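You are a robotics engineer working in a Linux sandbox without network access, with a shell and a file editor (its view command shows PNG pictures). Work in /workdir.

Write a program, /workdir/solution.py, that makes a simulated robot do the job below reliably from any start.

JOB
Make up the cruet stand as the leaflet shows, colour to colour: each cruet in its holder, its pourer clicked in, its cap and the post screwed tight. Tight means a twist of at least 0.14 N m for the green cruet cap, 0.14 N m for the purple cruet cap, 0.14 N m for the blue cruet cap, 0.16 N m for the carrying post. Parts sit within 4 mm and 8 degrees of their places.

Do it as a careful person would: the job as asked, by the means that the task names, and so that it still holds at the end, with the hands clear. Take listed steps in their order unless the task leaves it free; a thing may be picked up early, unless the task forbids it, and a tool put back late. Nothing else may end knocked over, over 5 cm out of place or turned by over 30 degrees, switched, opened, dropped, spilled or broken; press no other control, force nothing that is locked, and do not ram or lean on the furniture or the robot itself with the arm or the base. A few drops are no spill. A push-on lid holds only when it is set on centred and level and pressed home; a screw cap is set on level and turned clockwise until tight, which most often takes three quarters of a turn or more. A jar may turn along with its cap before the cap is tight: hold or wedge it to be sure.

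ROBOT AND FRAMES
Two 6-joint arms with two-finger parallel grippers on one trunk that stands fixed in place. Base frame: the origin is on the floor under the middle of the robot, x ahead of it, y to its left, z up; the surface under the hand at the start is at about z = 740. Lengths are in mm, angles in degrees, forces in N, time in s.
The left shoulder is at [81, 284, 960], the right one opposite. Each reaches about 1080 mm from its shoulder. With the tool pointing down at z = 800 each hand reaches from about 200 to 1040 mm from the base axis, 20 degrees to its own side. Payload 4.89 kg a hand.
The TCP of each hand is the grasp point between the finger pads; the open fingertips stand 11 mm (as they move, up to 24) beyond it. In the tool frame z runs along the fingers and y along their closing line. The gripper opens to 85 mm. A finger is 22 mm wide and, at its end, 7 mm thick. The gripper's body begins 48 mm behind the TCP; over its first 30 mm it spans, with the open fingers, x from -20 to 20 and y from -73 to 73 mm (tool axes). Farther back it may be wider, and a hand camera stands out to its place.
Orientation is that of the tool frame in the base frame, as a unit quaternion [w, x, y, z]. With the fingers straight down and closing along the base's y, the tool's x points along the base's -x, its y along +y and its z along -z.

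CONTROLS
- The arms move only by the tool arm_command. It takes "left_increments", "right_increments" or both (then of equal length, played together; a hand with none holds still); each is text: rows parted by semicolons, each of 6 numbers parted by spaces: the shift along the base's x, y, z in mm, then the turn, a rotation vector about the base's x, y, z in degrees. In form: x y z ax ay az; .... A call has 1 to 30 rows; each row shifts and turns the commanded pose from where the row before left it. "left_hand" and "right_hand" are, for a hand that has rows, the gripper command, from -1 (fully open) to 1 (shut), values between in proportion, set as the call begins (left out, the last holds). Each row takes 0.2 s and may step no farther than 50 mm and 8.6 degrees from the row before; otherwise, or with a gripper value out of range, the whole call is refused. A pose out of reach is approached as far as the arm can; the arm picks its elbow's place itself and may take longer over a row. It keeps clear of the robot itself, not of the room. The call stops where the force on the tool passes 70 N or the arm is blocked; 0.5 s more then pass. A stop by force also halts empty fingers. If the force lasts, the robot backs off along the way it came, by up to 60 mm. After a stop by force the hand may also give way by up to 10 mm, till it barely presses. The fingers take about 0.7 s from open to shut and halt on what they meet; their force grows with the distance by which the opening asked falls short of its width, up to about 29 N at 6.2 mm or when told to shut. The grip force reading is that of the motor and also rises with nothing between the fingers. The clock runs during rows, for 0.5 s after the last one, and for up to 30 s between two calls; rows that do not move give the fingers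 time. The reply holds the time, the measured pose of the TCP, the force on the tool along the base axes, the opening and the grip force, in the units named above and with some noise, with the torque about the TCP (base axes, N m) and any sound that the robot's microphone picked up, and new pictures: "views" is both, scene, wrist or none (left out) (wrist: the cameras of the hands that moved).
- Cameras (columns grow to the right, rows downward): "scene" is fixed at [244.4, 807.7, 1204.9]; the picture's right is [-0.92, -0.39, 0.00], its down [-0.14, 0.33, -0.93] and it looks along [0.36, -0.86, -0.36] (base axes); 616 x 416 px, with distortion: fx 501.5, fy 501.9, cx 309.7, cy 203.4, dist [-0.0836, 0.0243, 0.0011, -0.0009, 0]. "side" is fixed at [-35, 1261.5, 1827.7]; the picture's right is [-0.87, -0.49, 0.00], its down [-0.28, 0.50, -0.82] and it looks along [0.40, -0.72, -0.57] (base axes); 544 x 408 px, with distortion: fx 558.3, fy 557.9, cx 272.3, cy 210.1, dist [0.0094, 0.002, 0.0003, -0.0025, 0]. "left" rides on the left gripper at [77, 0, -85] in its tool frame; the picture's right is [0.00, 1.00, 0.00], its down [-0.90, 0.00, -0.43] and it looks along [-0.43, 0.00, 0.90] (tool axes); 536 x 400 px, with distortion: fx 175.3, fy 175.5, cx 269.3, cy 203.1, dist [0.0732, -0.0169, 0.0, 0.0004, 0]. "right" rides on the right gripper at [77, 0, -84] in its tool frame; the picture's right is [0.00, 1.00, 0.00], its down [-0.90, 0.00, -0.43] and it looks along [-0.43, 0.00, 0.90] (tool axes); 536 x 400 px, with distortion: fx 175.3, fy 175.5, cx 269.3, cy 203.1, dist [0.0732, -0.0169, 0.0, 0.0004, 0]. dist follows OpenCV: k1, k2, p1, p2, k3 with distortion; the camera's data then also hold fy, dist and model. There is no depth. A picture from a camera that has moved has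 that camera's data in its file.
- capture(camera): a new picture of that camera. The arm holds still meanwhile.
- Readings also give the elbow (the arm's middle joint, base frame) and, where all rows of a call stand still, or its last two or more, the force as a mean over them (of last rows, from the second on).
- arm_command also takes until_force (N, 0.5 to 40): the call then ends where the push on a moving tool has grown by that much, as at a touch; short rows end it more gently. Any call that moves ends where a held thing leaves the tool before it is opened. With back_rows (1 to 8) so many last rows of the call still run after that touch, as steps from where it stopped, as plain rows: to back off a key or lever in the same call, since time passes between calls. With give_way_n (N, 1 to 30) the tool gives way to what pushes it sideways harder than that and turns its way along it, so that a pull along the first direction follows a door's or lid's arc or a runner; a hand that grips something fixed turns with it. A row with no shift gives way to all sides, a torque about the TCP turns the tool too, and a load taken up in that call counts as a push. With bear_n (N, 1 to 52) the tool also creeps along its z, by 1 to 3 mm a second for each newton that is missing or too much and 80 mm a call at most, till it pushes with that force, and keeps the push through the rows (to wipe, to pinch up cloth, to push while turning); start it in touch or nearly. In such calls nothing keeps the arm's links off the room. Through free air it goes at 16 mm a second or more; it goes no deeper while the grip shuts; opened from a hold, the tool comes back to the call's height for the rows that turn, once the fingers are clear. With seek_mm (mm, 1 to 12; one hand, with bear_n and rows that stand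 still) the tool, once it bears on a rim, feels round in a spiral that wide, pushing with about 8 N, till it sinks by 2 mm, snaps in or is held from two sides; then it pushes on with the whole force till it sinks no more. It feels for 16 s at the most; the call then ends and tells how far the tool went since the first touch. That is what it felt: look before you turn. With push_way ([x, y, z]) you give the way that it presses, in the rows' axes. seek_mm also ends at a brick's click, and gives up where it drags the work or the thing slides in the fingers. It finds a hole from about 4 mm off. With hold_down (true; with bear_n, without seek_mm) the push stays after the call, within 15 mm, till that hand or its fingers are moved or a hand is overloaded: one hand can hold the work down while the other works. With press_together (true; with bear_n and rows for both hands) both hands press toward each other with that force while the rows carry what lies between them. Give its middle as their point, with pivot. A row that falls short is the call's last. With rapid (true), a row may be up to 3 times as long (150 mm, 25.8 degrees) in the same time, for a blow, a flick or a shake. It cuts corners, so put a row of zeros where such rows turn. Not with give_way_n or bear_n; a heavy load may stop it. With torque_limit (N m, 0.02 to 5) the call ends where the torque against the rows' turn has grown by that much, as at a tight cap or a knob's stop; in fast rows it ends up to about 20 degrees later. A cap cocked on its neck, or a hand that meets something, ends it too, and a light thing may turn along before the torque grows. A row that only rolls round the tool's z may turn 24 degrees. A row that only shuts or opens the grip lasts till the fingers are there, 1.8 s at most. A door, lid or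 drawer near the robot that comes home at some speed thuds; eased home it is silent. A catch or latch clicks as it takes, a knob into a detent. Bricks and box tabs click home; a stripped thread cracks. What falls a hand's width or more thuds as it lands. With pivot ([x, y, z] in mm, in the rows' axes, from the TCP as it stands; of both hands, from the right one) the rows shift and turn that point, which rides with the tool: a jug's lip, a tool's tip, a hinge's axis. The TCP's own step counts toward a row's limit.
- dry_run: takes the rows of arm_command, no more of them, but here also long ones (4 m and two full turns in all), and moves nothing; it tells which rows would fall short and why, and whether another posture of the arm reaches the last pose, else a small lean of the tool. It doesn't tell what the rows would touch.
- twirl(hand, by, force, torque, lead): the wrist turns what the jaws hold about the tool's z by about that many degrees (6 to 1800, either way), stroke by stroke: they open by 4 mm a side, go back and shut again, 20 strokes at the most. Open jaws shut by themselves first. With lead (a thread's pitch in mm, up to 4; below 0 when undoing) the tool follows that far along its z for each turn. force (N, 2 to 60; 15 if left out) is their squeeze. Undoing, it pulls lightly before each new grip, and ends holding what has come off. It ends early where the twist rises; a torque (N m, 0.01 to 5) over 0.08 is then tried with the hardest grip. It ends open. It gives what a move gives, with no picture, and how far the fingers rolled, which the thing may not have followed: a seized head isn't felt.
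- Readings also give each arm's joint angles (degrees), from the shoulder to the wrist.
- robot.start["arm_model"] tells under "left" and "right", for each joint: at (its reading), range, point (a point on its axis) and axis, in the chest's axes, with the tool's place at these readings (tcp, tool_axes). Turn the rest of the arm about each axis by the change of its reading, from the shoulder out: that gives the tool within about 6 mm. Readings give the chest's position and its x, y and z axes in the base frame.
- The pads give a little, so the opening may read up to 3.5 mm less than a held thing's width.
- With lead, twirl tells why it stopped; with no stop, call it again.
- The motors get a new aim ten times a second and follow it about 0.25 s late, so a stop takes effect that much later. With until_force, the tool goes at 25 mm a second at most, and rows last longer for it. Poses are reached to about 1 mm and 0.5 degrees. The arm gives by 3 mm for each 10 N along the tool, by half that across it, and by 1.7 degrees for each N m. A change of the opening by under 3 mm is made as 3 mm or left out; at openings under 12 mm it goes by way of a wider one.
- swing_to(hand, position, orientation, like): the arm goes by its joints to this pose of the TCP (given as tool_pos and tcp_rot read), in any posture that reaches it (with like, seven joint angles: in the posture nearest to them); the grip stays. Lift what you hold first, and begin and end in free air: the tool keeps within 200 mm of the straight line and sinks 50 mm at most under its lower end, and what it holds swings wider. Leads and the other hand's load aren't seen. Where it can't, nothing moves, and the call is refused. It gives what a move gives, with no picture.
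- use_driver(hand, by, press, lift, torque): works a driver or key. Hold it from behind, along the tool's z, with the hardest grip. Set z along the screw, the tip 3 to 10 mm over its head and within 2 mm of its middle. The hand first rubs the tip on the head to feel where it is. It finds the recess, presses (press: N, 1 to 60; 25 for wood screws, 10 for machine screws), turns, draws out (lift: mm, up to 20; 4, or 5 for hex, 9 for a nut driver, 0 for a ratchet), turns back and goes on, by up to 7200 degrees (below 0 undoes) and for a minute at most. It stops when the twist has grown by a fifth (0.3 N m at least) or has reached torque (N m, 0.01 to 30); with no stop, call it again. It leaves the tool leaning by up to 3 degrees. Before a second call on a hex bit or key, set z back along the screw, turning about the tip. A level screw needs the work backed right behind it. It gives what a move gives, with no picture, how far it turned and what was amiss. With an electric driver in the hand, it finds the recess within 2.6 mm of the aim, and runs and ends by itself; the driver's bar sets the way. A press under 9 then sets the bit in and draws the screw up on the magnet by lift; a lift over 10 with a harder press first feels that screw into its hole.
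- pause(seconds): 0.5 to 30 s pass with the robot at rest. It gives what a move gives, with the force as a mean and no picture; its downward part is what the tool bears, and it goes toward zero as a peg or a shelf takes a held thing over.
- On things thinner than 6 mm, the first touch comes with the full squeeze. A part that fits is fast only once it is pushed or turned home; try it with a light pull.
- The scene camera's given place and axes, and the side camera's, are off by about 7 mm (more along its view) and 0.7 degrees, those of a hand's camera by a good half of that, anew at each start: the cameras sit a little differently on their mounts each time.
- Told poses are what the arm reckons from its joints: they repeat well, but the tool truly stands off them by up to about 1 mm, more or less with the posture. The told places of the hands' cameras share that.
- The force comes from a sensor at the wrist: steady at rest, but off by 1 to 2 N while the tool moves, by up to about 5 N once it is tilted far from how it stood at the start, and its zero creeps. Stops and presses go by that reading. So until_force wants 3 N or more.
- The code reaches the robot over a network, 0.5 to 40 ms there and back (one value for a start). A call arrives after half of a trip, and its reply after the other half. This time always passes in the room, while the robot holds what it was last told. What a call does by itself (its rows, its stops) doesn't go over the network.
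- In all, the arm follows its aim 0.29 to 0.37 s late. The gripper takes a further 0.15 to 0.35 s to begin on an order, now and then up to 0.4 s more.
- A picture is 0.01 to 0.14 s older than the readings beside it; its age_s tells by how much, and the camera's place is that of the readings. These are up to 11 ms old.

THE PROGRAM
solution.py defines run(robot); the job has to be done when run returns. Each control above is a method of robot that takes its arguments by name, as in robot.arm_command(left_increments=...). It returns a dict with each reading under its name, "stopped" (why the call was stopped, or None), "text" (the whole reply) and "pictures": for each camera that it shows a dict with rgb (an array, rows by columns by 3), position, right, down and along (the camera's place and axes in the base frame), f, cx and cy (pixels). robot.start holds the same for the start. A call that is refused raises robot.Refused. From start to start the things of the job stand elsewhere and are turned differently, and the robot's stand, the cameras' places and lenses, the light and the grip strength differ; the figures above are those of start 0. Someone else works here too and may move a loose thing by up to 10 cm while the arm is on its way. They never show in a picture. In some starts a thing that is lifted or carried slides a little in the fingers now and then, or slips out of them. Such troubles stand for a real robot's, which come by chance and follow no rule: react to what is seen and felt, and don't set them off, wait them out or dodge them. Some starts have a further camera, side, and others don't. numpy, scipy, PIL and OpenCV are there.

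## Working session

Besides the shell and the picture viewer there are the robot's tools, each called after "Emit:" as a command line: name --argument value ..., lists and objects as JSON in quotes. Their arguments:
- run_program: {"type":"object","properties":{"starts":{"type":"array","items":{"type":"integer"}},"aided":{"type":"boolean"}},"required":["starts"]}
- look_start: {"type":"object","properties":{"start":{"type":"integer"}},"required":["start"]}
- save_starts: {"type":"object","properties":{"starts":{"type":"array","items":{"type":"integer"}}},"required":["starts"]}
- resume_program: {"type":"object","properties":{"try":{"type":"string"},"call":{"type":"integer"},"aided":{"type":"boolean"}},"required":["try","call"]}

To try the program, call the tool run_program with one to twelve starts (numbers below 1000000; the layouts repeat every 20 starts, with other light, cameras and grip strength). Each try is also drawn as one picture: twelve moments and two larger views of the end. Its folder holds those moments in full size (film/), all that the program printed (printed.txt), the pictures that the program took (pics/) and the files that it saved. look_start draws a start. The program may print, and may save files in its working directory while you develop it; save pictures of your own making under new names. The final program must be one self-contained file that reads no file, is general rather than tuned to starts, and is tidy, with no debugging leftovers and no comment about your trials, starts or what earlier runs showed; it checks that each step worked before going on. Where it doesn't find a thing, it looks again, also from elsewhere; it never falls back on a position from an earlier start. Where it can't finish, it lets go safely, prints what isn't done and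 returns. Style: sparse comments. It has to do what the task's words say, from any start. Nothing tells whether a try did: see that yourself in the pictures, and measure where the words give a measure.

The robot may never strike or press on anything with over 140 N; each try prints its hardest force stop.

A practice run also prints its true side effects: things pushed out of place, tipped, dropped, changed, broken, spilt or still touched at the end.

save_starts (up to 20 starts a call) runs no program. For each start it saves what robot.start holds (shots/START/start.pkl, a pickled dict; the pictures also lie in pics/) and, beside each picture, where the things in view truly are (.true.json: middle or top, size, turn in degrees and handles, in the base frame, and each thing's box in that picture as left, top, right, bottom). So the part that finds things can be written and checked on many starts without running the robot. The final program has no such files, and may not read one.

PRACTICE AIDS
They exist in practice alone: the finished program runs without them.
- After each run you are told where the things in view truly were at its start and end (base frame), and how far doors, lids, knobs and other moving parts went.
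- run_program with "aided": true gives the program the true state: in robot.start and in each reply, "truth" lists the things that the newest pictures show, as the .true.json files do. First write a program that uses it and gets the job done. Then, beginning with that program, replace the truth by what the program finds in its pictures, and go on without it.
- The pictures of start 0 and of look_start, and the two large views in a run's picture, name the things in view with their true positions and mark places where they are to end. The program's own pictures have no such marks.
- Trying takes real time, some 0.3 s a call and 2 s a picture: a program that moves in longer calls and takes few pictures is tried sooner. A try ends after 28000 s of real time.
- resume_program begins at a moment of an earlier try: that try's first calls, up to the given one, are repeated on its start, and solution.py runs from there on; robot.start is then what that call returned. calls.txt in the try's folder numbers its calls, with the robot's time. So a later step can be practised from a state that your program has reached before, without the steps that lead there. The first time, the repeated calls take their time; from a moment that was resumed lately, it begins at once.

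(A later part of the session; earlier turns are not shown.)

```bash
cd /workdir && cat dbg.py mk.sh; cat off.py; ls; ls runs
```

```text
# ======== development hooks
import pickle as _pk, time as _tm, traceback as _tb, os as _os
np.set_printoptions(precision=1, suppress=True, linewidth=200)
_T = {}; _N = [0]; _S = dict(t=0, job=None, save=SAVE if 'SAVE' in globals() else False)
_NAMES = {'blue cruet': 'vinegar cruet', 'green cruet': 'light soy cruet', 'purple cruet': 'dark soy cruet', 'stand': 'cruet stand', 'post': 'carrying post'}
def _tn(n): return _NAMES.get(n, n.replace(' cap', ' cruet cap'))
_LOG = open('log.txt', 'w')
def _p(*a):
    print('%6.1f' % _S['t'], *a, file=_LOG, flush=True)
def _err(t):
    r = _T.get(_tn(t.name))
    if r is None or t.pos is None: return '?'
    return '%s tilt %d/%d' % (t.middle - r['centre'], t.lean, r['tilt'])
class _Rob:
    def __init__(s, r): s._r = r; s.start = r.start; s.Refused = r.Refused; s.n = 0
    def __getattr__(s, k):
        f = getattr(s._r, k)
        def g(**a):
            rep = f(**a); s.n += 1; _S['t'] = rep.get('time_s', _S['t']); _S['n'] = s.n
            for t in rep.get('truth') or []:
                o = _T.get(t['name']); held = [_tn(x.load.name) for x in _S['job'].arms if x.load]
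                if o and t['name'] not in held and (length(np.subtract(o['centre'], t['centre'])) > 4 or abs(o['tilt'] - t['tilt']) > 3): _p('   TRUTH', t['name'], o['centre'], '->', t['centre'], t['tilt'])
                _T[t['name']] = t
            for l in rep['text'].splitlines():
                if l.startswith('heard'): _p('   ', l)
            if rep.get('stopped') and 'as much as was asked' not in rep['stopped']: _p('    stopped:', rep['stopped'][:150])
            if k == 'capture': _S['pic'] = dict(rep['pictures'][a['camera']], truth=rep.get('truth'))
            return rep
        return g
def _wrap(cls, name, after=None, before=None):
    f = getattr(cls, name)
    def g(self, *a, **k):
        if before: before(self, *a, **k)
        r = f(self, *a, **k)
        if after: after(r, self, *a, **k)
        return r
    setattr(cls, name, g)
def _look(shot, arm):
    _N[0] += 1; shot.n = _N[0]
    if _S['save']:
        d = _S['pic']; d['hand'] = (arm.pos, arm.rot, float(arm.opening)); d['cam'] = (arm.camera.white, arm.camera.error); d['side'] = arm.side
        d['world'] = {t.name: (t.pos, t.rot) for t in [_S['job'].stand, *_S['job'].parts, *_S['job'].trays]}; d['load'] = arm.load and arm.load.name
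        d['rgb'] = cv2.imencode('.png', d['rgb'])[1]; _pk.dump(d, open('s%03d.pkl' % _N[0], 'wb'))
_wrap(Arm, 'look', _look)
_fit0, _search0 = fit, search
def fit(things, shots, others, give, *a, **k):
    m0, r0 = things[0].middle, things[0].rot; q = _fit0(things, shots, others, give, *a, **k)
    if not _S.get('in'):
        ax = k.get('axes', np.eye(3))
        _p('      fit%s' % ('-held' if 'axes' in k else ''), things[0].name, [s.n for s in shots], 'q %.2f' % q, 'moved', (things[0].middle - m0) @ ax, 'rot', Rotation.from_matrix(things[0].rot @ r0.T).as_rotvec(degrees=True) @ ax, 'err', _err(things[0]))
    return q
def search(thing, template, others):
    _S['in'] = 1; t0 = _tm.process_time(); r = _search0(thing, template, others); _S['in'] = 0
    alt = [x for x in r if length(x[1].middle - r[0][1].middle) > 8 or x[1].rot[:, 2] @ r[0][1].rot[:, 2] < 0.9]
    _p('    search', thing.name, [s.n for s in template.shots], 'q %.2f alt %.2f' % (r[0][0], alt[0][0] if alt else 0) if r else 'none', 'err', _err(r[0][1]) if r else '', 'cpu %.1f' % (_tm.process_time() - t0))
    return r
_wrap(Job, 'mount', before=lambda j, p: _p('MOUNT', p.name, 'call', _S.get('n')))
_wrap(Job, 'take', lambda r, j, a, p, *_: _p('  took', p.name, a.side, 'yaw %.0f tilt %.0f w %.1f' % (a.yaw, a.tilt, a.opening), 'load', a.load_pos, 'call', _S['n']))
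_wrap(Job, 'recover', before=lambda j, t: _p('TROUBLE', t, 'call', _S['n']))
_wrap(Job, 'twist', lambda r, j, a, p: _p('  twist %.2f' % r, a.pos))
_wrap(Job, 'aim', lambda r, j, a, p: _p('  aim', r[0], 'yaw %.0f tilt %.0f' % r[1:], 'load err', _err(p), 'base err', _err(p.base)))
_wrap(Job, 'click', lambda r, j, a, p: _p('  clicked at %.0f N' % _S.pop('fmax', 0)), lambda *a: _S.pop('fmax', 0))
_wrap(Arm, 'feel', lambda r, a, pos, *_: _p('  feel', r, 'at', a.pos, 'from goal', a.pos - pos, 'F', a.force))
_wrap(Arm, 'twirl', lambda r, a, **k: _p('  twirl', a.pos, 'yaw %.0f' % a.yaw, [l[:60] for l in r.splitlines() if 'rolled' in l]))
_wrap(Arm, 'read', lambda r, a, rep: _S.update(fmax=max(_S.get('fmax', 0), length(a.force))))
_wrap(Arm, 'follow', lambda r, a, poses, *x, **k: r and length(a.pos - a.aim) > 2.5 and length(a.force) < 6 and _p('    off', a.pos - a.aim, 'at', a.pos))
_wrap(Job, '__init__', lambda r, j, rob: _S.update(job=j))
_run0 = run
def run(robot):
    try: _run0(_Rob(robot))
    finally: _p('END cpu %.0f' % _tm.process_time())
#!/bin/sh
# mk.sh [dbg|save]: assemble solution.py
cat p1.py p2.py > solution.py
[ "$1" = save ] && echo "SAVE = True" >> solution.py
[ -n "$1" ] && cat dbg.py >> solution.py
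[ -n "$2" ] && cat "$2" >> solution.py
python -m pyflakes solution.py 2>/dev/null | head; python -c "import ast;ast.parse(open('solution.py').read())"; wc -l solution.py
import pickle,glob,time,importlib,sys,numpy as np,cv2
from p1 import *
np.set_printoptions(precision=2,suppress=True,linewidth=190)
NAMES={'blue cruet':'vinegar cruet','green cruet':'light soy cruet','purple cruet':'dark soy cruet','stand':'cruet stand','post':'carrying post'}
def tname(n): return NAMES.get(n,n.replace(' cap',' cruet cap'))
def shot(f,cam):
    d=pickle.load(open(f,'rb')); p,R,w=d['hand']; s=Shot(d,cam,[b@np.array(R).T+p for b in hand_boxes(w)[:-1]]); s.d=d; s.name=f.split('/')[-1][:-4]; s.T={t['name']:t for t in d.get('truth') or []}; return s
def loadrun(D):
    cams={h:Camera(pickle.load(open(D+h+'_over.pkl','rb'))['rgb']) for h in 'lr'}
    S={}
    for f in sorted(glob.glob(D+'[lr]_*.pkl')): s=shot(f,cams[f.split('/')[-1][0]]); S[s.name]=s
    T={}
    for s in S.values(): T.update(s.T)
    return cams,S,T
def things():
    o=[Thing('stand',stand_shape())]
    o+=[Thing(c+' cruet',cruet_shape(c)) for c in CONTENTS]+[Thing('post',post_shape())]+[Thing(c+' cap',cap_shape(c)) for c in CONTENTS]+[Thing(c+' pourer',pourer_shape(c)) for c in CONTENTS]+[Thing('orange tray',tray_shape('orange',14)),Thing('cream tray',tray_shape('cream',24))]
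    return {t.name:t for t in o}
def err(t,T):
    r=T.get(tname(t.name))
    if r is None or t.pos is None: return np.full(4,np.nan)
    if t.lean>45: a=wrap(bearing(-t.rot[:,2])-r['yaw'])
    else: a=wrap(bearing(t.rot[:,0])-r['yaw']-90,t.shape.period) if t.shape.period else 0
    if abs(t.lean-r['tilt'])>30: a=999
    return np.r_[t.middle-r['centre'],a]
def draw(shot,ts,others=(),sc=4,pad=15,crop=True):
    M,n=match(ts,[shot],others,2); pts=np.vstack([shot.project(t.world(np.vstack([p for _,ps,_ in t.shape.skins for p in ps]))) for t in ts])
    x0,y0=np.clip(pts.min(0).astype(int)-pad,0,380); x1,y1=np.maximum(pts.max(0).astype(int)+pad,[x0+10,y0+10])
    if not crop: x0=y0=0;x1=y1=999
    im=cv2.resize(np.clip(shot.image[y0:y1,x0:x1,::-1]*170,0,255).astype(np.uint8),None,fx=sc,fy=sc,interpolation=cv2.INTER_CUBIC)
    P=lambda p:tuple(np.round((p-[x0,y0]+.5)*sc-.5).astype(int))
    for t in ts:
        for _,ps,way in t.shape.skins:
            ps=[t.world(p) for p in ps]; s=shot.pose()[0]-ps[0].mean(0)
            if way is not None and s@t.rot@way<.3*length(s): continue
            for p in shot.project(shot.outline(ps)[0]): cv2.circle(im,P(p),0,(0,0,255),-1)
    for _,p,nn,tg in M:
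        px=shot.project(p)
        for a,b,c in zip(px,nn,tg): cv2.circle(im,P(a),0,(0,255,255),-1); cv2.circle(im,P(a+b*(c-a@b)),0,(255,255,255),-1)
    return np.ascontiguousarray(im[::-1,::-1])
def tile(ims,cols,out):
    H=max(i.shape[0] for i in ims); W=max(i.shape[1] for i in ims)
    ims=[cv2.copyMakeBorder(i,0,H-i.shape[0],0,W-i.shape[1],0) for i in ims]
    while len(ims)%cols: ims.append(ims[0]*0)
    cv2.imwrite(out,np.vstack([np.hstack(ims[i:i+cols]) for i in range(0,len(ims),cols)]))
col.py
dbg.py
e1.py
e2.py
e3.py
e4.py
e5.py
e6.py
e7.py
fixL.npy
fixR.npy
fixes.pkl
lib0.py
lib1.py
m1.py
m2.py
m3.py
mk.sh
mont.py
off.py
p1.py
p2.py
pics
reach.py
runs
shots
show_truth.py
solution.py
start0
t1.py
t2.py
t3.py
t4.py
t4f.py
t5.py
t6.py
t7.py
v
vis0.py
vis1.py
002_start0
003_start0
004_start0
005_start0
006_start0
007_start0
008_start21
008_start22
008_start23
008_start24
008_start25
008_start26
008_start27
008_start28
009_start41
009_start42
009_start43
009_start44
009_start45
009_start46
009_start47
009_start48
009_start49
009_start50
009_start51
009_start52
```

```bash
cd /workdir && sed -n 290,310p p2.py
```

```text
                misses += 1
                if misses % 2 == 0:
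                    part.pos = None
            elif length(part.middle - expected) < 25:
                for other in self.others(part, self.stand, *self.mounted, *self.trays):
                    if length(other.middle - expected) < 150 and not self.refine(other, shots, (2, 2, 1, 0, 0, 0), 0.3):
                        self.spot(other, template, 0.7)
                return arm, shots
        raise Trouble(f"the {part.name} can't be made out")

    def track_stand(self, arm, shots):
        """Measure the stand again; False if it had to be looked for."""
        if self.refine(self.stand, shots, (3, 3, 0, 0, 0, 2)):
            return True
        for offsets in (((-60, 50), (-40, -50)), ((-130, 60), (-130, -60)), ((-30, 110), (-30, -110))):
            shots = []
            for offset in offsets:
                self.travel(arm, self.stand.pos + [*offset, 240], 0)
                shots.append(arm.look())
            if self.spot(self.stand, Template(shots, self.stand.pos, (150, 150), 3), 0.4):
                return False
```

Emit:
run_program --starts '[60,61]' --aided true

```text
start 60: the program ran to its end; ended at 1158 s after 827 calls; force stops 8, the hardest at 266 N; side effects: cruet pourer2 is still touched; picture: runs/010_start60/film.png
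truly, at the start (base frame, mm): cruet stand middle [647.0, 73.0, 758.0], turned -96.0 degrees; light soy cruet middle [569.0, 269.0, 800.0], turned -81.0 degrees; dark soy cruet middle [553.0, 368.0, 800.0], turned -81.0 degrees; vinegar cruet middle [668.0, 286.0, 800.0], turned -81.0 degrees; green pourer middle [555.0, -97.0, 758.0], turned 90.0 degrees; green cruet cap middle [650.0, -165.0, 764.0], turned 90.0 degrees; purple pourer middle [555.0, -165.0, 758.0], turned 90.0 degrees; purple cruet cap middle [650.0, -233.0, 764.0], turned 90.0 degrees; blue pourer middle [559.0, -314.0, 751.0], turned 126.0 degrees; blue cruet cap middle [650.0, -97.0, 764.0], turned 90.0 degrees; carrying post middle [655.0, 390.0, 839.0], turned 99.0 degrees; cream tray middle [610.0, 327.0, 752.0], turned -81.0 degrees; orange tray middle [605.0, -165.0, 747.0], turned -90.0 degrees; leaflet middle [880.0, 85.0, 873.0], turned -90.0 degrees
truly, at the end (base frame, mm): cruet stand middle [647.0, 73.0, 758.0], turned -96.0 degrees; light soy cruet middle [625.0, 127.0, 812.0], turned -66.0 degrees; dark soy cruet middle [613.0, 27.0, 812.0], turned -126.0 degrees; vinegar cruet middle [706.0, 65.0, 812.0], turned -97.0 degrees; green pourer middle [625.0, 127.0, 875.0], turned 120.0 degrees; green cruet cap middle [650.0, -165.0, 764.0], turned 90.0 degrees; purple pourer middle [613.0, 27.0, 875.0], turned 69.0 degrees; purple cruet cap middle [650.0, -233.0, 764.0], turned 90.0 degrees; blue pourer middle [441.0, 154.0, 804.0], turned -163.0 degrees; blue cruet cap middle [650.0, -97.0, 764.0], turned 90.0 degrees; carrying post middle [655.0, 390.0, 839.0], turned 99.0 degrees; cream tray middle [610.0, 327.0, 752.0], turned -81.0 degrees; orange tray middle [605.0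, -165.0, 747.0], turned -90.0 degrees; leaflet middle [880.0, 85.0, 873.0], turned -90.0 degrees
the blue pourer could not be picked up
the blue pourer could not be picked up
the left arm was stopped on its way
the left arm was stopped on its way
the left arm was stopped on its way
the left arm was stopped on its way
Giving up: the left arm was stopped on its way
the left arm was stopped on its way
Not done: post, blue cap, green cap, purple cap, blue pourer

start 61: the program ran to its end; ended at 586 s after 442 calls; force stops 0; side effects: none; picture: runs/010_start61/film.png
truly, at the start (base frame, mm): cruet stand middle [619.0, -10.0, 758.0], turned -90.0 degrees; light soy cruet middle [606.0, 230.0, 800.0], turned -108.0 degrees; dark soy cruet middle [636.0, 325.0, 800.0], turned -108.0 degrees; vinegar cruet middle [701.0, 200.0, 800.0], turned -108.0 degrees; green pourer middle [605.0, -197.0, 758.0], turned 90.0 degrees; green cruet cap middle [700.0, -265.0, 764.0], turned 90.0 degrees; purple pourer middle [605.0, -265.0, 758.0], turned 90.0 degrees; purple cruet cap middle [700.0, -333.0, 764.0], turned 90.0 degrees; blue pourer middle [563.0, -286.0, 755.0], turned -70.0 degrees; blue cruet cap middle [700.0, -197.0, 764.0], turned 90.0 degrees; carrying post middle [738.0, 298.0, 839.0], turned 72.0 degrees; orange tray middle [655.0, -265.0, 747.0], turned -90.0 degrees; cream tray middle [669.0, 263.0, 752.0], turned -108.0 degrees
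truly, at the end (base frame, mm): cruet stand middle [618.0, -10.0, 758.0], turned -90.0 degrees; light soy cruet middle [590.0, 41.0, 812.0], turned -60.0 degrees; dark soy cruet middle [591.0, -60.0, 812.0], turned -120.0 degrees; vinegar cruet middle [677.0, -10.0, 812.0], turned -90.0 degrees; green pourer middle [590.0, 41.0, 875.0], turned 121.0 degrees; green cruet cap middle [671.0, -187.0, 764.0], turned 120.0 degrees; purple pourer middle [591.0, -60.0, 875.0], turned 47.0 degrees; purple cruet cap middle [697.0, -244.0, 764.0], turned 120.0 degrees; blue pourer middle [400.0, -154.0, 753.0], turned 118.0 degrees; blue cruet cap middle [644.0, -129.0, 764.0], turned 118.0 degrees; carrying post middle [738.0, 298.0, 839.0], turned 72.0 degrees; orange tray middle [628.0, -223.0, 747.0], turned -77.0 degrees; cream tray middle [669.0, 263.0, 752.0], turned -108.0 degrees
the blue pourer could not be picked up
the right arm did not arrive
Giving up: the right arm did not arrive
Not done: post, blue cap, green cap, purple cap, blue pourer
```

```bash
cd /workdir && ls runs/010_start60 | head -20 && wc runs/010_start60/log.txt && cut -c1-190 runs/010_start60/log.txt | head -150
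```

```text
calls.txt
film
film.png
log.txt
pics
printed.txt
s001.pkl
s002.pkl
s003.pkl
s004.pkl
s005.pkl
s006.pkl
s007.pkl
s008.pkl
s009.pkl
s010.pkl
s011.pkl
s012.pkl
s013.pkl
s014.pkl
  366  7313 36466 runs/010_start60/log.txt
  18.9     search stand [1, 2, 3, 4] q 0.83 alt 0.08 err [ 2.8 -2.5  0. ] tilt 0/0 cpu 0.3
  18.9     search blue cruet [1, 2, 3, 4] q 0.47 alt 0.17 err [ 3.6 -0.6 -3. ] tilt 0/0 cpu 0.9
  18.9     search green cruet [1, 2, 3, 4] q 0.65 alt 0.22 err [ 3.9 -0.4 -2.9] tilt 0/0 cpu 0.7
  18.9     search purple cruet [1, 2, 3, 4] q 0.42 alt 0.18 err [ 1.8 -0.4  1.5] tilt 0/0 cpu 0.6
  18.9     search post [1, 2, 3, 4] q 0.79 alt 0.26 err [ 3.  -0.3  0.7] tilt 0/0 cpu 0.2
  41.0       fit stand [5, 6, 7, 8] q 0.73 moved [-1.7  2.4 -1.2] rot [ 0.   0.  -0.4] err [ 1.1 -0.  -1.2] tilt 0/0
  41.0       fit stand [5] q 0.85 moved [0. 0. 0.] rot [0. 0. 0.] err [ 1.1 -0.  -1.2] tilt 0/0
  41.0       fit stand [6] q 0.61 moved [0. 0. 0.] rot [0. 0. 0.] err [ 1.1 -0.  -1.2] tilt 0/0
  41.0       fit stand [7] q 0.66 moved [0. 0. 0.] rot [0. 0. 0.] err [ 1.1 -0.  -1.2] tilt 0/0
  41.0       fit stand [8] q 0.85 moved [0. 0. 0.] rot [0. 0. 0.] err [ 1.1 -0.  -1.2] tilt 0/0
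  68.0       fit stand [9, 10, 11, 12] q 0.73 moved [ 0.4 -0.   0.6] rot [0.  0.  0.2] err [ 1.5 -0.1 -0.6] tilt 0/0
  68.0       fit stand [9] q 0.82 moved [0. 0. 0.] rot [0. 0. 0.] err [ 1.5 -0.1 -0.6] tilt 0/0
  68.0       fit stand [10] q 0.62 moved [0. 0. 0.] rot [0. 0. 0.] err [ 1.5 -0.1 -0.6] tilt 0/0
  68.0       fit stand [11] q 0.69 moved [0. 0. 0.] rot [0. 0. 0.] err [ 1.5 -0.1 -0.6] tilt 0/0
  68.0       fit stand [12] q 0.85 moved [0. 0. 0.] rot [0. 0. 0.] err [ 1.5 -0.1 -0.6] tilt 0/0
  68.0     search blue cruet [1, 2, 3, 4, 5, 8, 9, 12] q 0.59 alt 0.15 err [-0.7 -1.9  1.5] tilt 0/0 cpu 1.2
  68.0     search green cruet [1, 2, 3, 4, 5, 8, 9, 12] q 0.75 alt 0.25 err [1.3 0.5 0.3] tilt 0/0 cpu 0.9
  68.0     search purple cruet [1, 2, 3, 4, 5, 8, 9, 12] q 0.55 alt 0.16 err [ 1.   0.6 -0.4] tilt 0/0 cpu 0.7
  68.0     search post [1, 2, 3, 4, 5, 8, 9, 12] q 0.94 alt 0.07 err [ 0.7 -0.3 -0.1] tilt 0/0 cpu 0.3
  68.0     search blue cap [1, 2, 3, 4, 5, 8, 9, 12] q 0.90 alt 0.57 err [-0.1  0.3 -1.5] tilt 0/0 cpu 0.4
  68.0     search green cap [1, 2, 3, 4, 5, 8, 9, 12] q 0.83 alt 0.44 err [ 0.2 -0.3 -2.3] tilt 0/0 cpu 0.4
  68.0     search purple cap [1, 2, 3, 4, 5, 8, 9, 12] q 0.77 alt 0.51 err [-0.2 -0.1 -2.2] tilt 0/0 cpu 0.3
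  68.0     search blue pourer [1, 2, 3, 4, 5, 8, 9, 12] q 0.89 alt 0.75 err [-0.4  1.   0.2] tilt 89/90 cpu 0.2
  68.0     search green pourer [1, 2, 3, 4, 5, 8, 9, 12] q 0.75 alt 0.52 err [ 0.2  0.4 -0.8] tilt 0/0 cpu 0.3
  68.0     search purple pourer [1, 2, 3, 4, 5, 8, 9, 12] q 0.79 alt 0.59 err [ 0.1  0.4 -1.6] tilt 0/0 cpu 0.2
  68.0     search orange tray [1, 2, 3, 4, 5, 8, 9, 12] q 0.51 alt 0.38 err [ 3.3 -1.2  0. ] tilt 0/0 cpu 0.1
  68.0     search cream tray [1, 2, 3, 4, 5, 8, 9, 12] q 0.39 alt 0.24 err [4.5 8.3 0. ] tilt 0/0 cpu 0.1
  68.0 MOUNT blue cruet call 39
  79.6     search blue cruet [13, 14] q 0.77 alt 0.21 err [-0.3 -0.3  0.6] tilt 0/0 cpu 0.4
  79.6       fit green cruet [13, 14] q 0.70 moved [-0.6 -0.2 -1.1] rot [0. 0. 0.] err [ 0.7  0.3 -0.8] tilt 0/0
  79.6       fit purple cruet [13, 14] q 0.78 moved [-0.4 -0.2 -0.3] rot [0. 0. 0.] err [ 0.6  0.4 -0.6] tilt 0/0
  79.6       fit post [13, 14] q 0.61 moved [ 0.4 -0.3 -1. ] rot [0. 0. 0.] err [ 1.1 -0.6 -1.1] tilt 0/0
  82.5       fit blue cruet [15] q 0.79 moved [0. 0. 0.] rot [0. 0. 0.] err [-0.3 -0.3  0.6] tilt 0/0
  87.8   feel False at [668.5 285.7 821.9] from goal [ 0.8  0.  -0.2] F [ 0.4 -0.7 -0.2]
  87.8       fit blue cruet [16] q 0.72 moved [ 0.4 -0.1 -0.3] rot [0. 0. 0.] err [ 0.  -0.5  0.4] tilt 0/0
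  87.8       fit blue cruet [13, 14, 16] q 0.73 moved [ 0.3 -0.1 -0.3] rot [0. 0. 0.] err [-0.  -0.4  0.4] tilt 0/0
  90.0   took blue cruet left yaw 9 tilt 0 w 44.8 load [ 0.8  0.1 78.1] call 52
  95.1       fit-held blue cruet [17] q 0.82 moved [ 0.1  0.  -0.5] rot [-0.  -0.1  0. ] err [-0.4 -0.3  0.5] tilt 0/0
  95.1       fit stand [17] q 0.55 moved [-0.4 -0.1  0. ] rot [ 0.   0.  -0.2] err [ 1.  -0.2 -0.6] tilt 0/0
  95.1       fit stand [17] q 0.56 moved [-0. -0.  0.] rot [0. 0. 0.] err [ 1.  -0.2 -0.6] tilt 0/0
  95.1   aim [706.4  65.8 833.6] yaw -7 tilt 0 load err [-0.3 -0.3 -0. ] tilt 0/0 base err [ 1.  -0.2 -0.6] tilt 0/0
  99.6   feel True at [706.2  65.6 833.9] from goal [ 0.  -0.6 12.3] F [ 0.4 -0.7 -1.8]
 107.1       fit stand [18, 19] q 0.68 moved [0.3 0.1 0. ] rot [0.  0.  0.1] err [ 1.3 -0.1 -0.6] tilt 0/0
 107.1       fit blue cruet [18, 19] q 0.75 moved [ 0.2 -0.3  0.2] rot [ 0.   0.  -0.1] err [-0.1  0.8 -0.9] tilt 0/0
 107.1 MOUNT purple cruet call 64
 113.0     search purple cruet [20, 21] q 0.82 alt 0.29 err [ 0.2 -0.1 -0. ] tilt 0/0 cpu 0.4
 113.0       fit green cruet [20, 21] q 0.86 moved [-0.5  0.1  0.7] rot [0. 0. 0.] err [ 0.2  0.4 -0.1] tilt 0/0
 113.0       fit post [20, 21] q 0.00 moved [0. 0. 0.] rot [0. 0. 0.] err [ 1.1 -0.6 -1.1] tilt 0/0
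 113.0     search post [20, 21] q 0.00 alt 0.00 err [ 1.1 -0.6 -1.1] tilt 0/0 cpu 0.1
 116.0       fit purple cruet [22] q 0.97 moved [0. 0. 0.] rot [0. 0. 0.] err [ 0.2 -0.1 -0. ] tilt 0/0
 121.2   feel False at [554.  368.1 821.3] from goal [ 0.8  0.2 -0.2] F [ 0.2 -0.1  0.1]
 121.2       fit purple cruet [23] q 0.80 moved [ 0.1 -0.   0.2] rot [0. 0. 0.] err [ 0.3 -0.2  0.1] tilt 0/0
 121.2       fit purple cruet [20, 21, 23] q 0.80 moved [ 0.1 -0.   0.1] rot [0. 0. 0.] err [ 0.2 -0.2  0.1] tilt 0/0
 123.5   took purple cruet left yaw 9 tilt 0 w 45.1 load [ 0.6 -0.1 77.8] call 76
 130.2       fit-held purple cruet [24] q 0.73 moved [ 1.1 -0.  -0.1] rot [ 0.  0. -0.] err [-0.2  0.5 -0.5] tilt 0/0
 130.2       fit stand [24] q 0.71 moved [-0.3  0.4  0. ] rot [ 0.   0.  -0.1] err [ 1.   0.3 -0.6] tilt 0/0
 130.2       fit stand [24] q 0.71 moved [ 0. -0.  0.] rot [0. 0. 0.] err [ 1.   0.3 -0.6] tilt 0/0
 130.2   aim [613.9  26.5 833.3] yaw -37 tilt 0 load err [ 0.7 -0.2 -0.6] tilt 0/0 base err [ 1.   0.3 -0.6] tilt 0/0
 134.6   feel True at [614.3  26.4 833.4] from goal [ 2.1  0.1 12.1] F [ 0.1 -1.2 -1.4]
 142.8       fit stand [25, 26] q 0.77 moved [ 0.3 -0.1  0. ] rot [0.  0.  0.3] err [ 1.3  0.1 -0.6] tilt 0/0
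 142.8       fit purple cruet [25, 26] q 0.78 moved [-0.1  0.8 -0.3] rot [0.  0.  0.3] err [ 0.2  0.6 -0.3] tilt 0/0
 142.8 MOUNT green cruet call 88
 148.1     search green cruet [27, 28] q 0.84 alt 0.17 err [0.6 0.3 0. ] tilt 0/0 cpu 0.6
 151.1       fit green cruet [29] q 0.97 moved [0. 0. 0.] rot [0. 0. 0.] err [0.6 0.3 0. ] tilt 0/0
 156.3   feel False at [569.3 269.5 821.1] from goal [-0.3  0.2 -0.4] F [ 0.5 -0.1  0.1]
 156.3       fit green cruet [30] q 0.82 moved [-0.  -0.2 -0.1] rot [0. 0. 0.] err [ 0.6  0.1 -0. ] tilt 0/0
 156.3       fit green cruet [27, 28, 30] q 0.82 moved [-0.  -0.2 -0. ] rot [0. 0. 0.] err [0.5 0.1 0. ] tilt 0/0
 158.6   took green cruet left yaw 9 tilt 0 w 45.1 load [-0.   0.  77.6] call 100
 162.9       fit-held green cruet [31] q 0.74 moved [ 0.6  0.  -1.3] rot [ 0.  -0.3 -0. ] err [-0.3  0.4  1. ] tilt 0/0
 162.9       fit stand [31] q 0.72 moved [-0.3 -0.4  0. ] rot [ 0.   0.  -0.4] err [ 1.  -0.3 -0.6] tilt 0/0
 162.9       fit stand [31] q 0.71 moved [-0.  0.  0.] rot [0. 0. 0.] err [ 1.  -0.3 -0.6] tilt 0/0
 162.9   aim [625.1 126.  833. ] yaw 23 tilt 0 load err [ 0.3  0.6 -0.3] tilt 0/0 base err [ 1.  -0.3 -0.6] tilt 0/0
 167.2   feel True at [625.  126.6 833.4] from goal [-0.9  1.2 12.4] F [-0.4 -0.5 -2.2]
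 175.0       fit stand [32, 33] q 0.69 moved [ 0.2 -0.1  0. ] rot [ 0.   0.  -0.1] err [ 1.2 -0.4 -0.6] tilt 0/0
 175.0       fit green cruet [32, 33] q 0.81 moved [-0.3  0.5  0.5] rot [0.  0.  0.1] err [-0.2 -0.5  0.4] tilt 0/0
 175.0 MOUNT green pourer call 112
 189.0     search green pourer [34, 35] q 0.81 alt 0.58 err [ 0.6  0.3 -0.4] tilt 0/0 cpu 0.2
 189.0       fit blue cap [34, 35] q 0.78 moved [ 1.  -0.3  0.3] rot [0. 0. 0.] err [ 0.9 -0.  -1.2] tilt 0/0
 189.0       fit green cap [34, 35] q 0.89 moved [ 0.3 -0.6  0.3] rot [0. 0. 0.] err [ 0.5 -0.9 -2. ] tilt 0/0
 189.0       fit purple pourer [34, 35] q 0.86 moved [-0.2 -0.2  0.7] rot [0. 0. 0.] err [-0.   0.2 -1. ] tilt 0/0
 191.9       fit green pourer [36] q 0.80 moved [0. 0. 0.] rot [0. 0. 0.] err [ 0.6  0.3 -0.4] tilt 0/0
 195.5   feel False at [555.1 -94.9 777. ] from goal [-0.5  1.8 -0.1] F [-0.2  0.   0.1]
 195.5       fit green pourer [37] q 0.72 moved [-0.3  0.2  0.2] rot [0. 0. 0.] err [ 0.4  0.4 -0.2] tilt 0/0
 195.5       fit green pourer [34, 35, 37] q 0.78 moved [-0.2  0.1  0.1] rot [0. 0. 0.] err [ 0.4  0.3 -0.2] tilt 0/0
 196.9   took green pourer right yaw 0 tilt 0 w 22.9 load [-0.3  0.  33.8] call 127
 201.8     off [-1.1  2.4  0.3] at [645.9  89.8 914.6]
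 208.0       fit-held green pourer [39] q 0.74 moved [-0.1 -0.   0.2] rot [-0.  0. -0.] err [ 0.4  0.  -1.2] tilt 0/0
 208.0       fit stand [39] q 0.72 moved [-0.9  0.4  0. ] rot [0. 0. 0.] err [ 0.3  0.  -0.6] tilt 0/0
 208.0       fit green cruet [38, 39] q 0.70 moved [ 1.1 -0.5  0. ] rot [0. 0. 0.] err [-0.1 -0.5 -0.1] tilt 0/0
 208.0   aim [624.6 126.3 894.3] yaw 30 tilt 0 load err [ 0.3 -0.  -1. ] tilt 0/0 base err [-0.1 -0.5 -0.1] tilt 0/0
 211.4   feel True at [624.7 126.2 894.5] from goal [-0.3 -0.5 12.2] F [-0.2  0.7  1.1]
 217.5   feel True at [624.6 126.2 902.9] from goal [-0.4 -0.2  8.5] F [ 0.2 -0.2  1. ]
 218.6     off [0.  0.1 2.9] at [624.6 126.3 902.8]
 223.0     heard: snap
 224.9   clicked at 26 N
 231.0       fit stand [40, 41] q 0.63 moved [0.2 0.4 0. ] rot [0.  0.  0.1] err [ 0.4  0.4 -0.6] tilt 0/0
 231.0       fit green pourer [40, 41] q 0.89 moved [0.2 0.4 0.7] rot [0. 0. 0.] err [ 0.1 -0.1 -0.4] tilt 0/0
 231.0 MOUNT purple pourer call 154
 238.3     search purple pourer [42, 43] q 0.84 alt 0.65 err [-0.1  0.3  0.1] tilt 0/0 cpu 0.2
 238.3       fit blue cap [42, 43] q 0.88 moved [ 0.3  0.1 -0.1] rot [0. 0. 0.] err [ 1.2  0.1 -1.2] tilt 0/0
 238.3       fit green cap [42, 43] q 0.82 moved [0.4 0.5 0.4] rot [0. 0. 0.] err [ 0.9 -0.4 -1.6] tilt 0/0
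 238.3       fit purple cap [42, 43] q 0.94 moved [ 0.4 -1.1  0.4] rot [0. 0. 0.] err [ 0.2 -1.2 -1.8] tilt 0/0
 238.3       fit blue pourer [42, 43] q 0.84 moved [-0.5 -0.2 -0.7] rot [0. 0. 0.] err [-1.   0.8 -0.4] tilt 89/90
 240.8       fit purple pourer [44] q 0.79 moved [0. 0. 0.] rot [0. 0. 0.] err [-0.1  0.3  0.1] tilt 0/0
 244.5   feel False at [ 556.1 -165.2  777.3] from goal [ 1.2 -0.5 -0.3] F [-0.1  0.3  0.2]
 244.5       fit purple pourer [45] q 0.80 moved [-0.2  0.   0.3] rot [0. 0. 0.] err [-0.2  0.3  0.5] tilt 0/0
 244.5       fit purple pourer [42, 43, 45] q 0.82 moved [-0.1  0.   0.2] rot [0. 0. 0.] err [-0.2  0.3  0.3] tilt 0/0
 246.0   took purple pourer right yaw 0 tilt 0 w 22.9 load [ 1.4 -0.  33.5] call 167
 253.2       fit-held purple pourer [47] q 0.68 moved [ 0.  -0.  -0.1] rot [-0.   0.1  0. ] err [-0.5 -0.1 -0.3] tilt 0/0
 253.2       fit stand [47] q 0.69 moved [ 0.8 -0.2  0. ] rot [0. 0. 0.] err [ 1.2  0.2 -0.6] tilt 0/0
 253.2       fit purple cruet [46, 47] q 0.85 moved [ 3.7 -2.8  0. ] rot [0. 0. 0.] err [ 3.5 -1.9 -0.1] tilt 0/0
 253.2   aim [617.7  24.4 894. ] yaw -30 tilt 0 load err [-0.5 -0.1 -0.3] tilt 0/0 base err [ 3.5 -1.9 -0.1] tilt 0/0
 256.1   feel True at [619.2  23.9 902.2] from goal [ 2.7 -1.  20.2] F [0.2 0.1 1. ]
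 263.6       fit-held purple pourer [49] q 0.92 moved [0.  0.  0.2] rot [ 0.  -0.2  0. ] err [-0.  -0.5 -0.2] tilt 0/0
 263.6       fit stand [49] q 0.41 moved [ 1.  -0.5  0. ] rot [0.  0.  1.4] err [ 2.2 -0.3 -0.6] tilt 0/0
 263.6       fit purple cruet [48, 49] q 0.84 moved [-2.   1.2  0. ] rot [0. 0. 0.] err [ 3.6 -2.  -0.1] tilt 0/0
 263.6   aim [617.8  24.4 894. ] yaw -30 tilt 0 load err [-0.  -0.5 -0.1] tilt 0/0 base err [ 3.6 -2.  -0.1] tilt 0/0
 266.6   feel True at [617.3  24.8 902.1] from goal [-1.   0.8 20.1] F [-0.3  0.2  1.2]
 274.1       fit-held purple pourer [51] q 0.92 moved [ 0.  -0.   0.1] rot [ 0.   0.1 -0. ] err [-0.   0.1 -0. ] tilt 0/0
 274.1       fit stand [51] q 0.47 moved [-0.7 -0.1  0. ] rot [ 0.   0.  -0.2] err [ 1.5 -0.4 -0.6] tilt 0/0
 274.1       fit purple cruet [50, 51] q 0.87 moved [ 0.8 -0.   0. ] rot [0. 0. 0.] err [ 3.5 -2.  -0.1] tilt 0/0
 274.1   aim [617.7  24.3 894. ] yaw -30 tilt 0 load err [-0.   0.1  0.1] tilt 0/0 base err [ 3.5 -2.  -0.1] tilt 0/0
 277.1   feel True at [619.6  24.8 902.2] from goal [ 0.3  0.9 20.2] F [-0.3  0.3  1.4]
 280.8   feel True at [618.6  25.4 902.3] from goal [-0.3 -0.7 20.3] F [-0.1  0.4  1. ]
 285.1   feel True at [615.4  26.2 894.8] from goal [-1.8  0.9 12.8] F [-1.1  0.1  1.1]
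 291.1   feel True at [615.4  27.  903.2] from goal [1.2 0.1 8.2] F [-0.3 -0.3  0.9]
 292.2     off [0.1 0.1 2.8] at [615.5  27.1 903. ]
 294.4     heard: snap
 296.1   clicked at 17 N
 302.2       fit stand [52, 53] q 0.60 moved [-0.3  1.   0. ] rot [ 0.   0.  -0.5] err [ 1.2  0.5 -0.6] tilt 0/0
 302.2       fit purple pourer [52, 53] q 0.94 moved [-2.1  2.3 -0.9] rot [0. 0. 0.] err [ 1.4  0.4 -1.9] tilt 0/0
 302.2 MOUNT blue pourer call 215
 310.0     search blue pourer [54, 55] q 0.76 alt 0.58 err [ 0.1 -0.1 -0.2] tilt 89/90 cpu 0.2
 310.0       fit purple cap [54, 55] q 0.77 moved [1.1 0.8 0.4] rot [0. 0. 0.] err [ 1.3 -0.3 -1.4] tilt 0/0
 314.0       fit blue pourer [56] q 0.67 moved [0. 0. 0.] rot [0. 0. 0.] err [ 0.1 -0.1 -0.2] tilt 89/90
 317.7   feel False at [ 559.3 -313.1  766.6] from goal [ 1.  -0.  -0.2] F [0.4 0.7 0.2]
 317.7       fit blue pourer [57] q 0.87 moved [0.4 0.4 0.7] rot [0. 0. 0.] err [0.4 0.3 0.5] tilt 89/90
 317.7       fit blue pourer [54, 55, 57] q 0.78 moved [ 0.4  0.1 -0. ] rot [0. 0. 0.] err [ 0.5 -0.  -0.3] tilt 89/90
 319.9   took blue pourer right yaw -54 tilt 0 w 22.9 load [13.6  0.1 15.8] call 228
 328.4   feel True at [ 409.3 -150.7  766.3] from goal [ 1.2 -0.3  7.7] F [0.1 0.4 0.5]
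 348.1     search blue pourer [58, 59] q 0.81 alt 0.53 err [ 0.1  0.3 -0.8] tilt 89/90 cpu 0.2
 353.1       fit blue pourer [60] q 0.83 moved [0. 0. 0.] rot [0. 0. 0.] err [ 0.1  0.3 -0.8] tilt 89/90
 356.8   feel False at [ 405.6 -150.7  767.1] from goal [ 0.5 -0.3 -0.2] F [ 0.2 -0.4  0.1]
 356.8       fit blue pourer [61] q 0.87 moved [-0.1  0.8  0.6] rot [0. 0. 0.] err [ 0.   1.1 -0.2] tilt 89/90
 356.8       fit blue pourer [58, 59, 61] q 0.80 moved [-0.2  0.1  0.2] rot [0. 0. 0.] err [-0.1  0.4 -0.7] tilt 89/90
 358.4   took blue pourer left yaw -90 tilt 0 w 22.9 load [13.6 -0.1 15.8] call 249
 369.6   feel True at [438.8 148.8 767.4] from goal [ 0.7 -1.6  8.7] F [-0.1 -0.5  0.2]
 371.3    TRUTH blue pourer [439.0, 150.0, 751.0] -> [434.0, 150.0, 752.0] 90
 380.8     search blue pourer [62, 63] q 0.88 alt 0.48 err [ 0.1 -0.1  0.2] tilt 89/90 cpu 0.2
 386.3       fit blue pourer [64] q 0.50 moved [0. 0. 0.] rot [0. 0. 0.] err [ 0.1 -0.1  0.2] tilt 89/90
```

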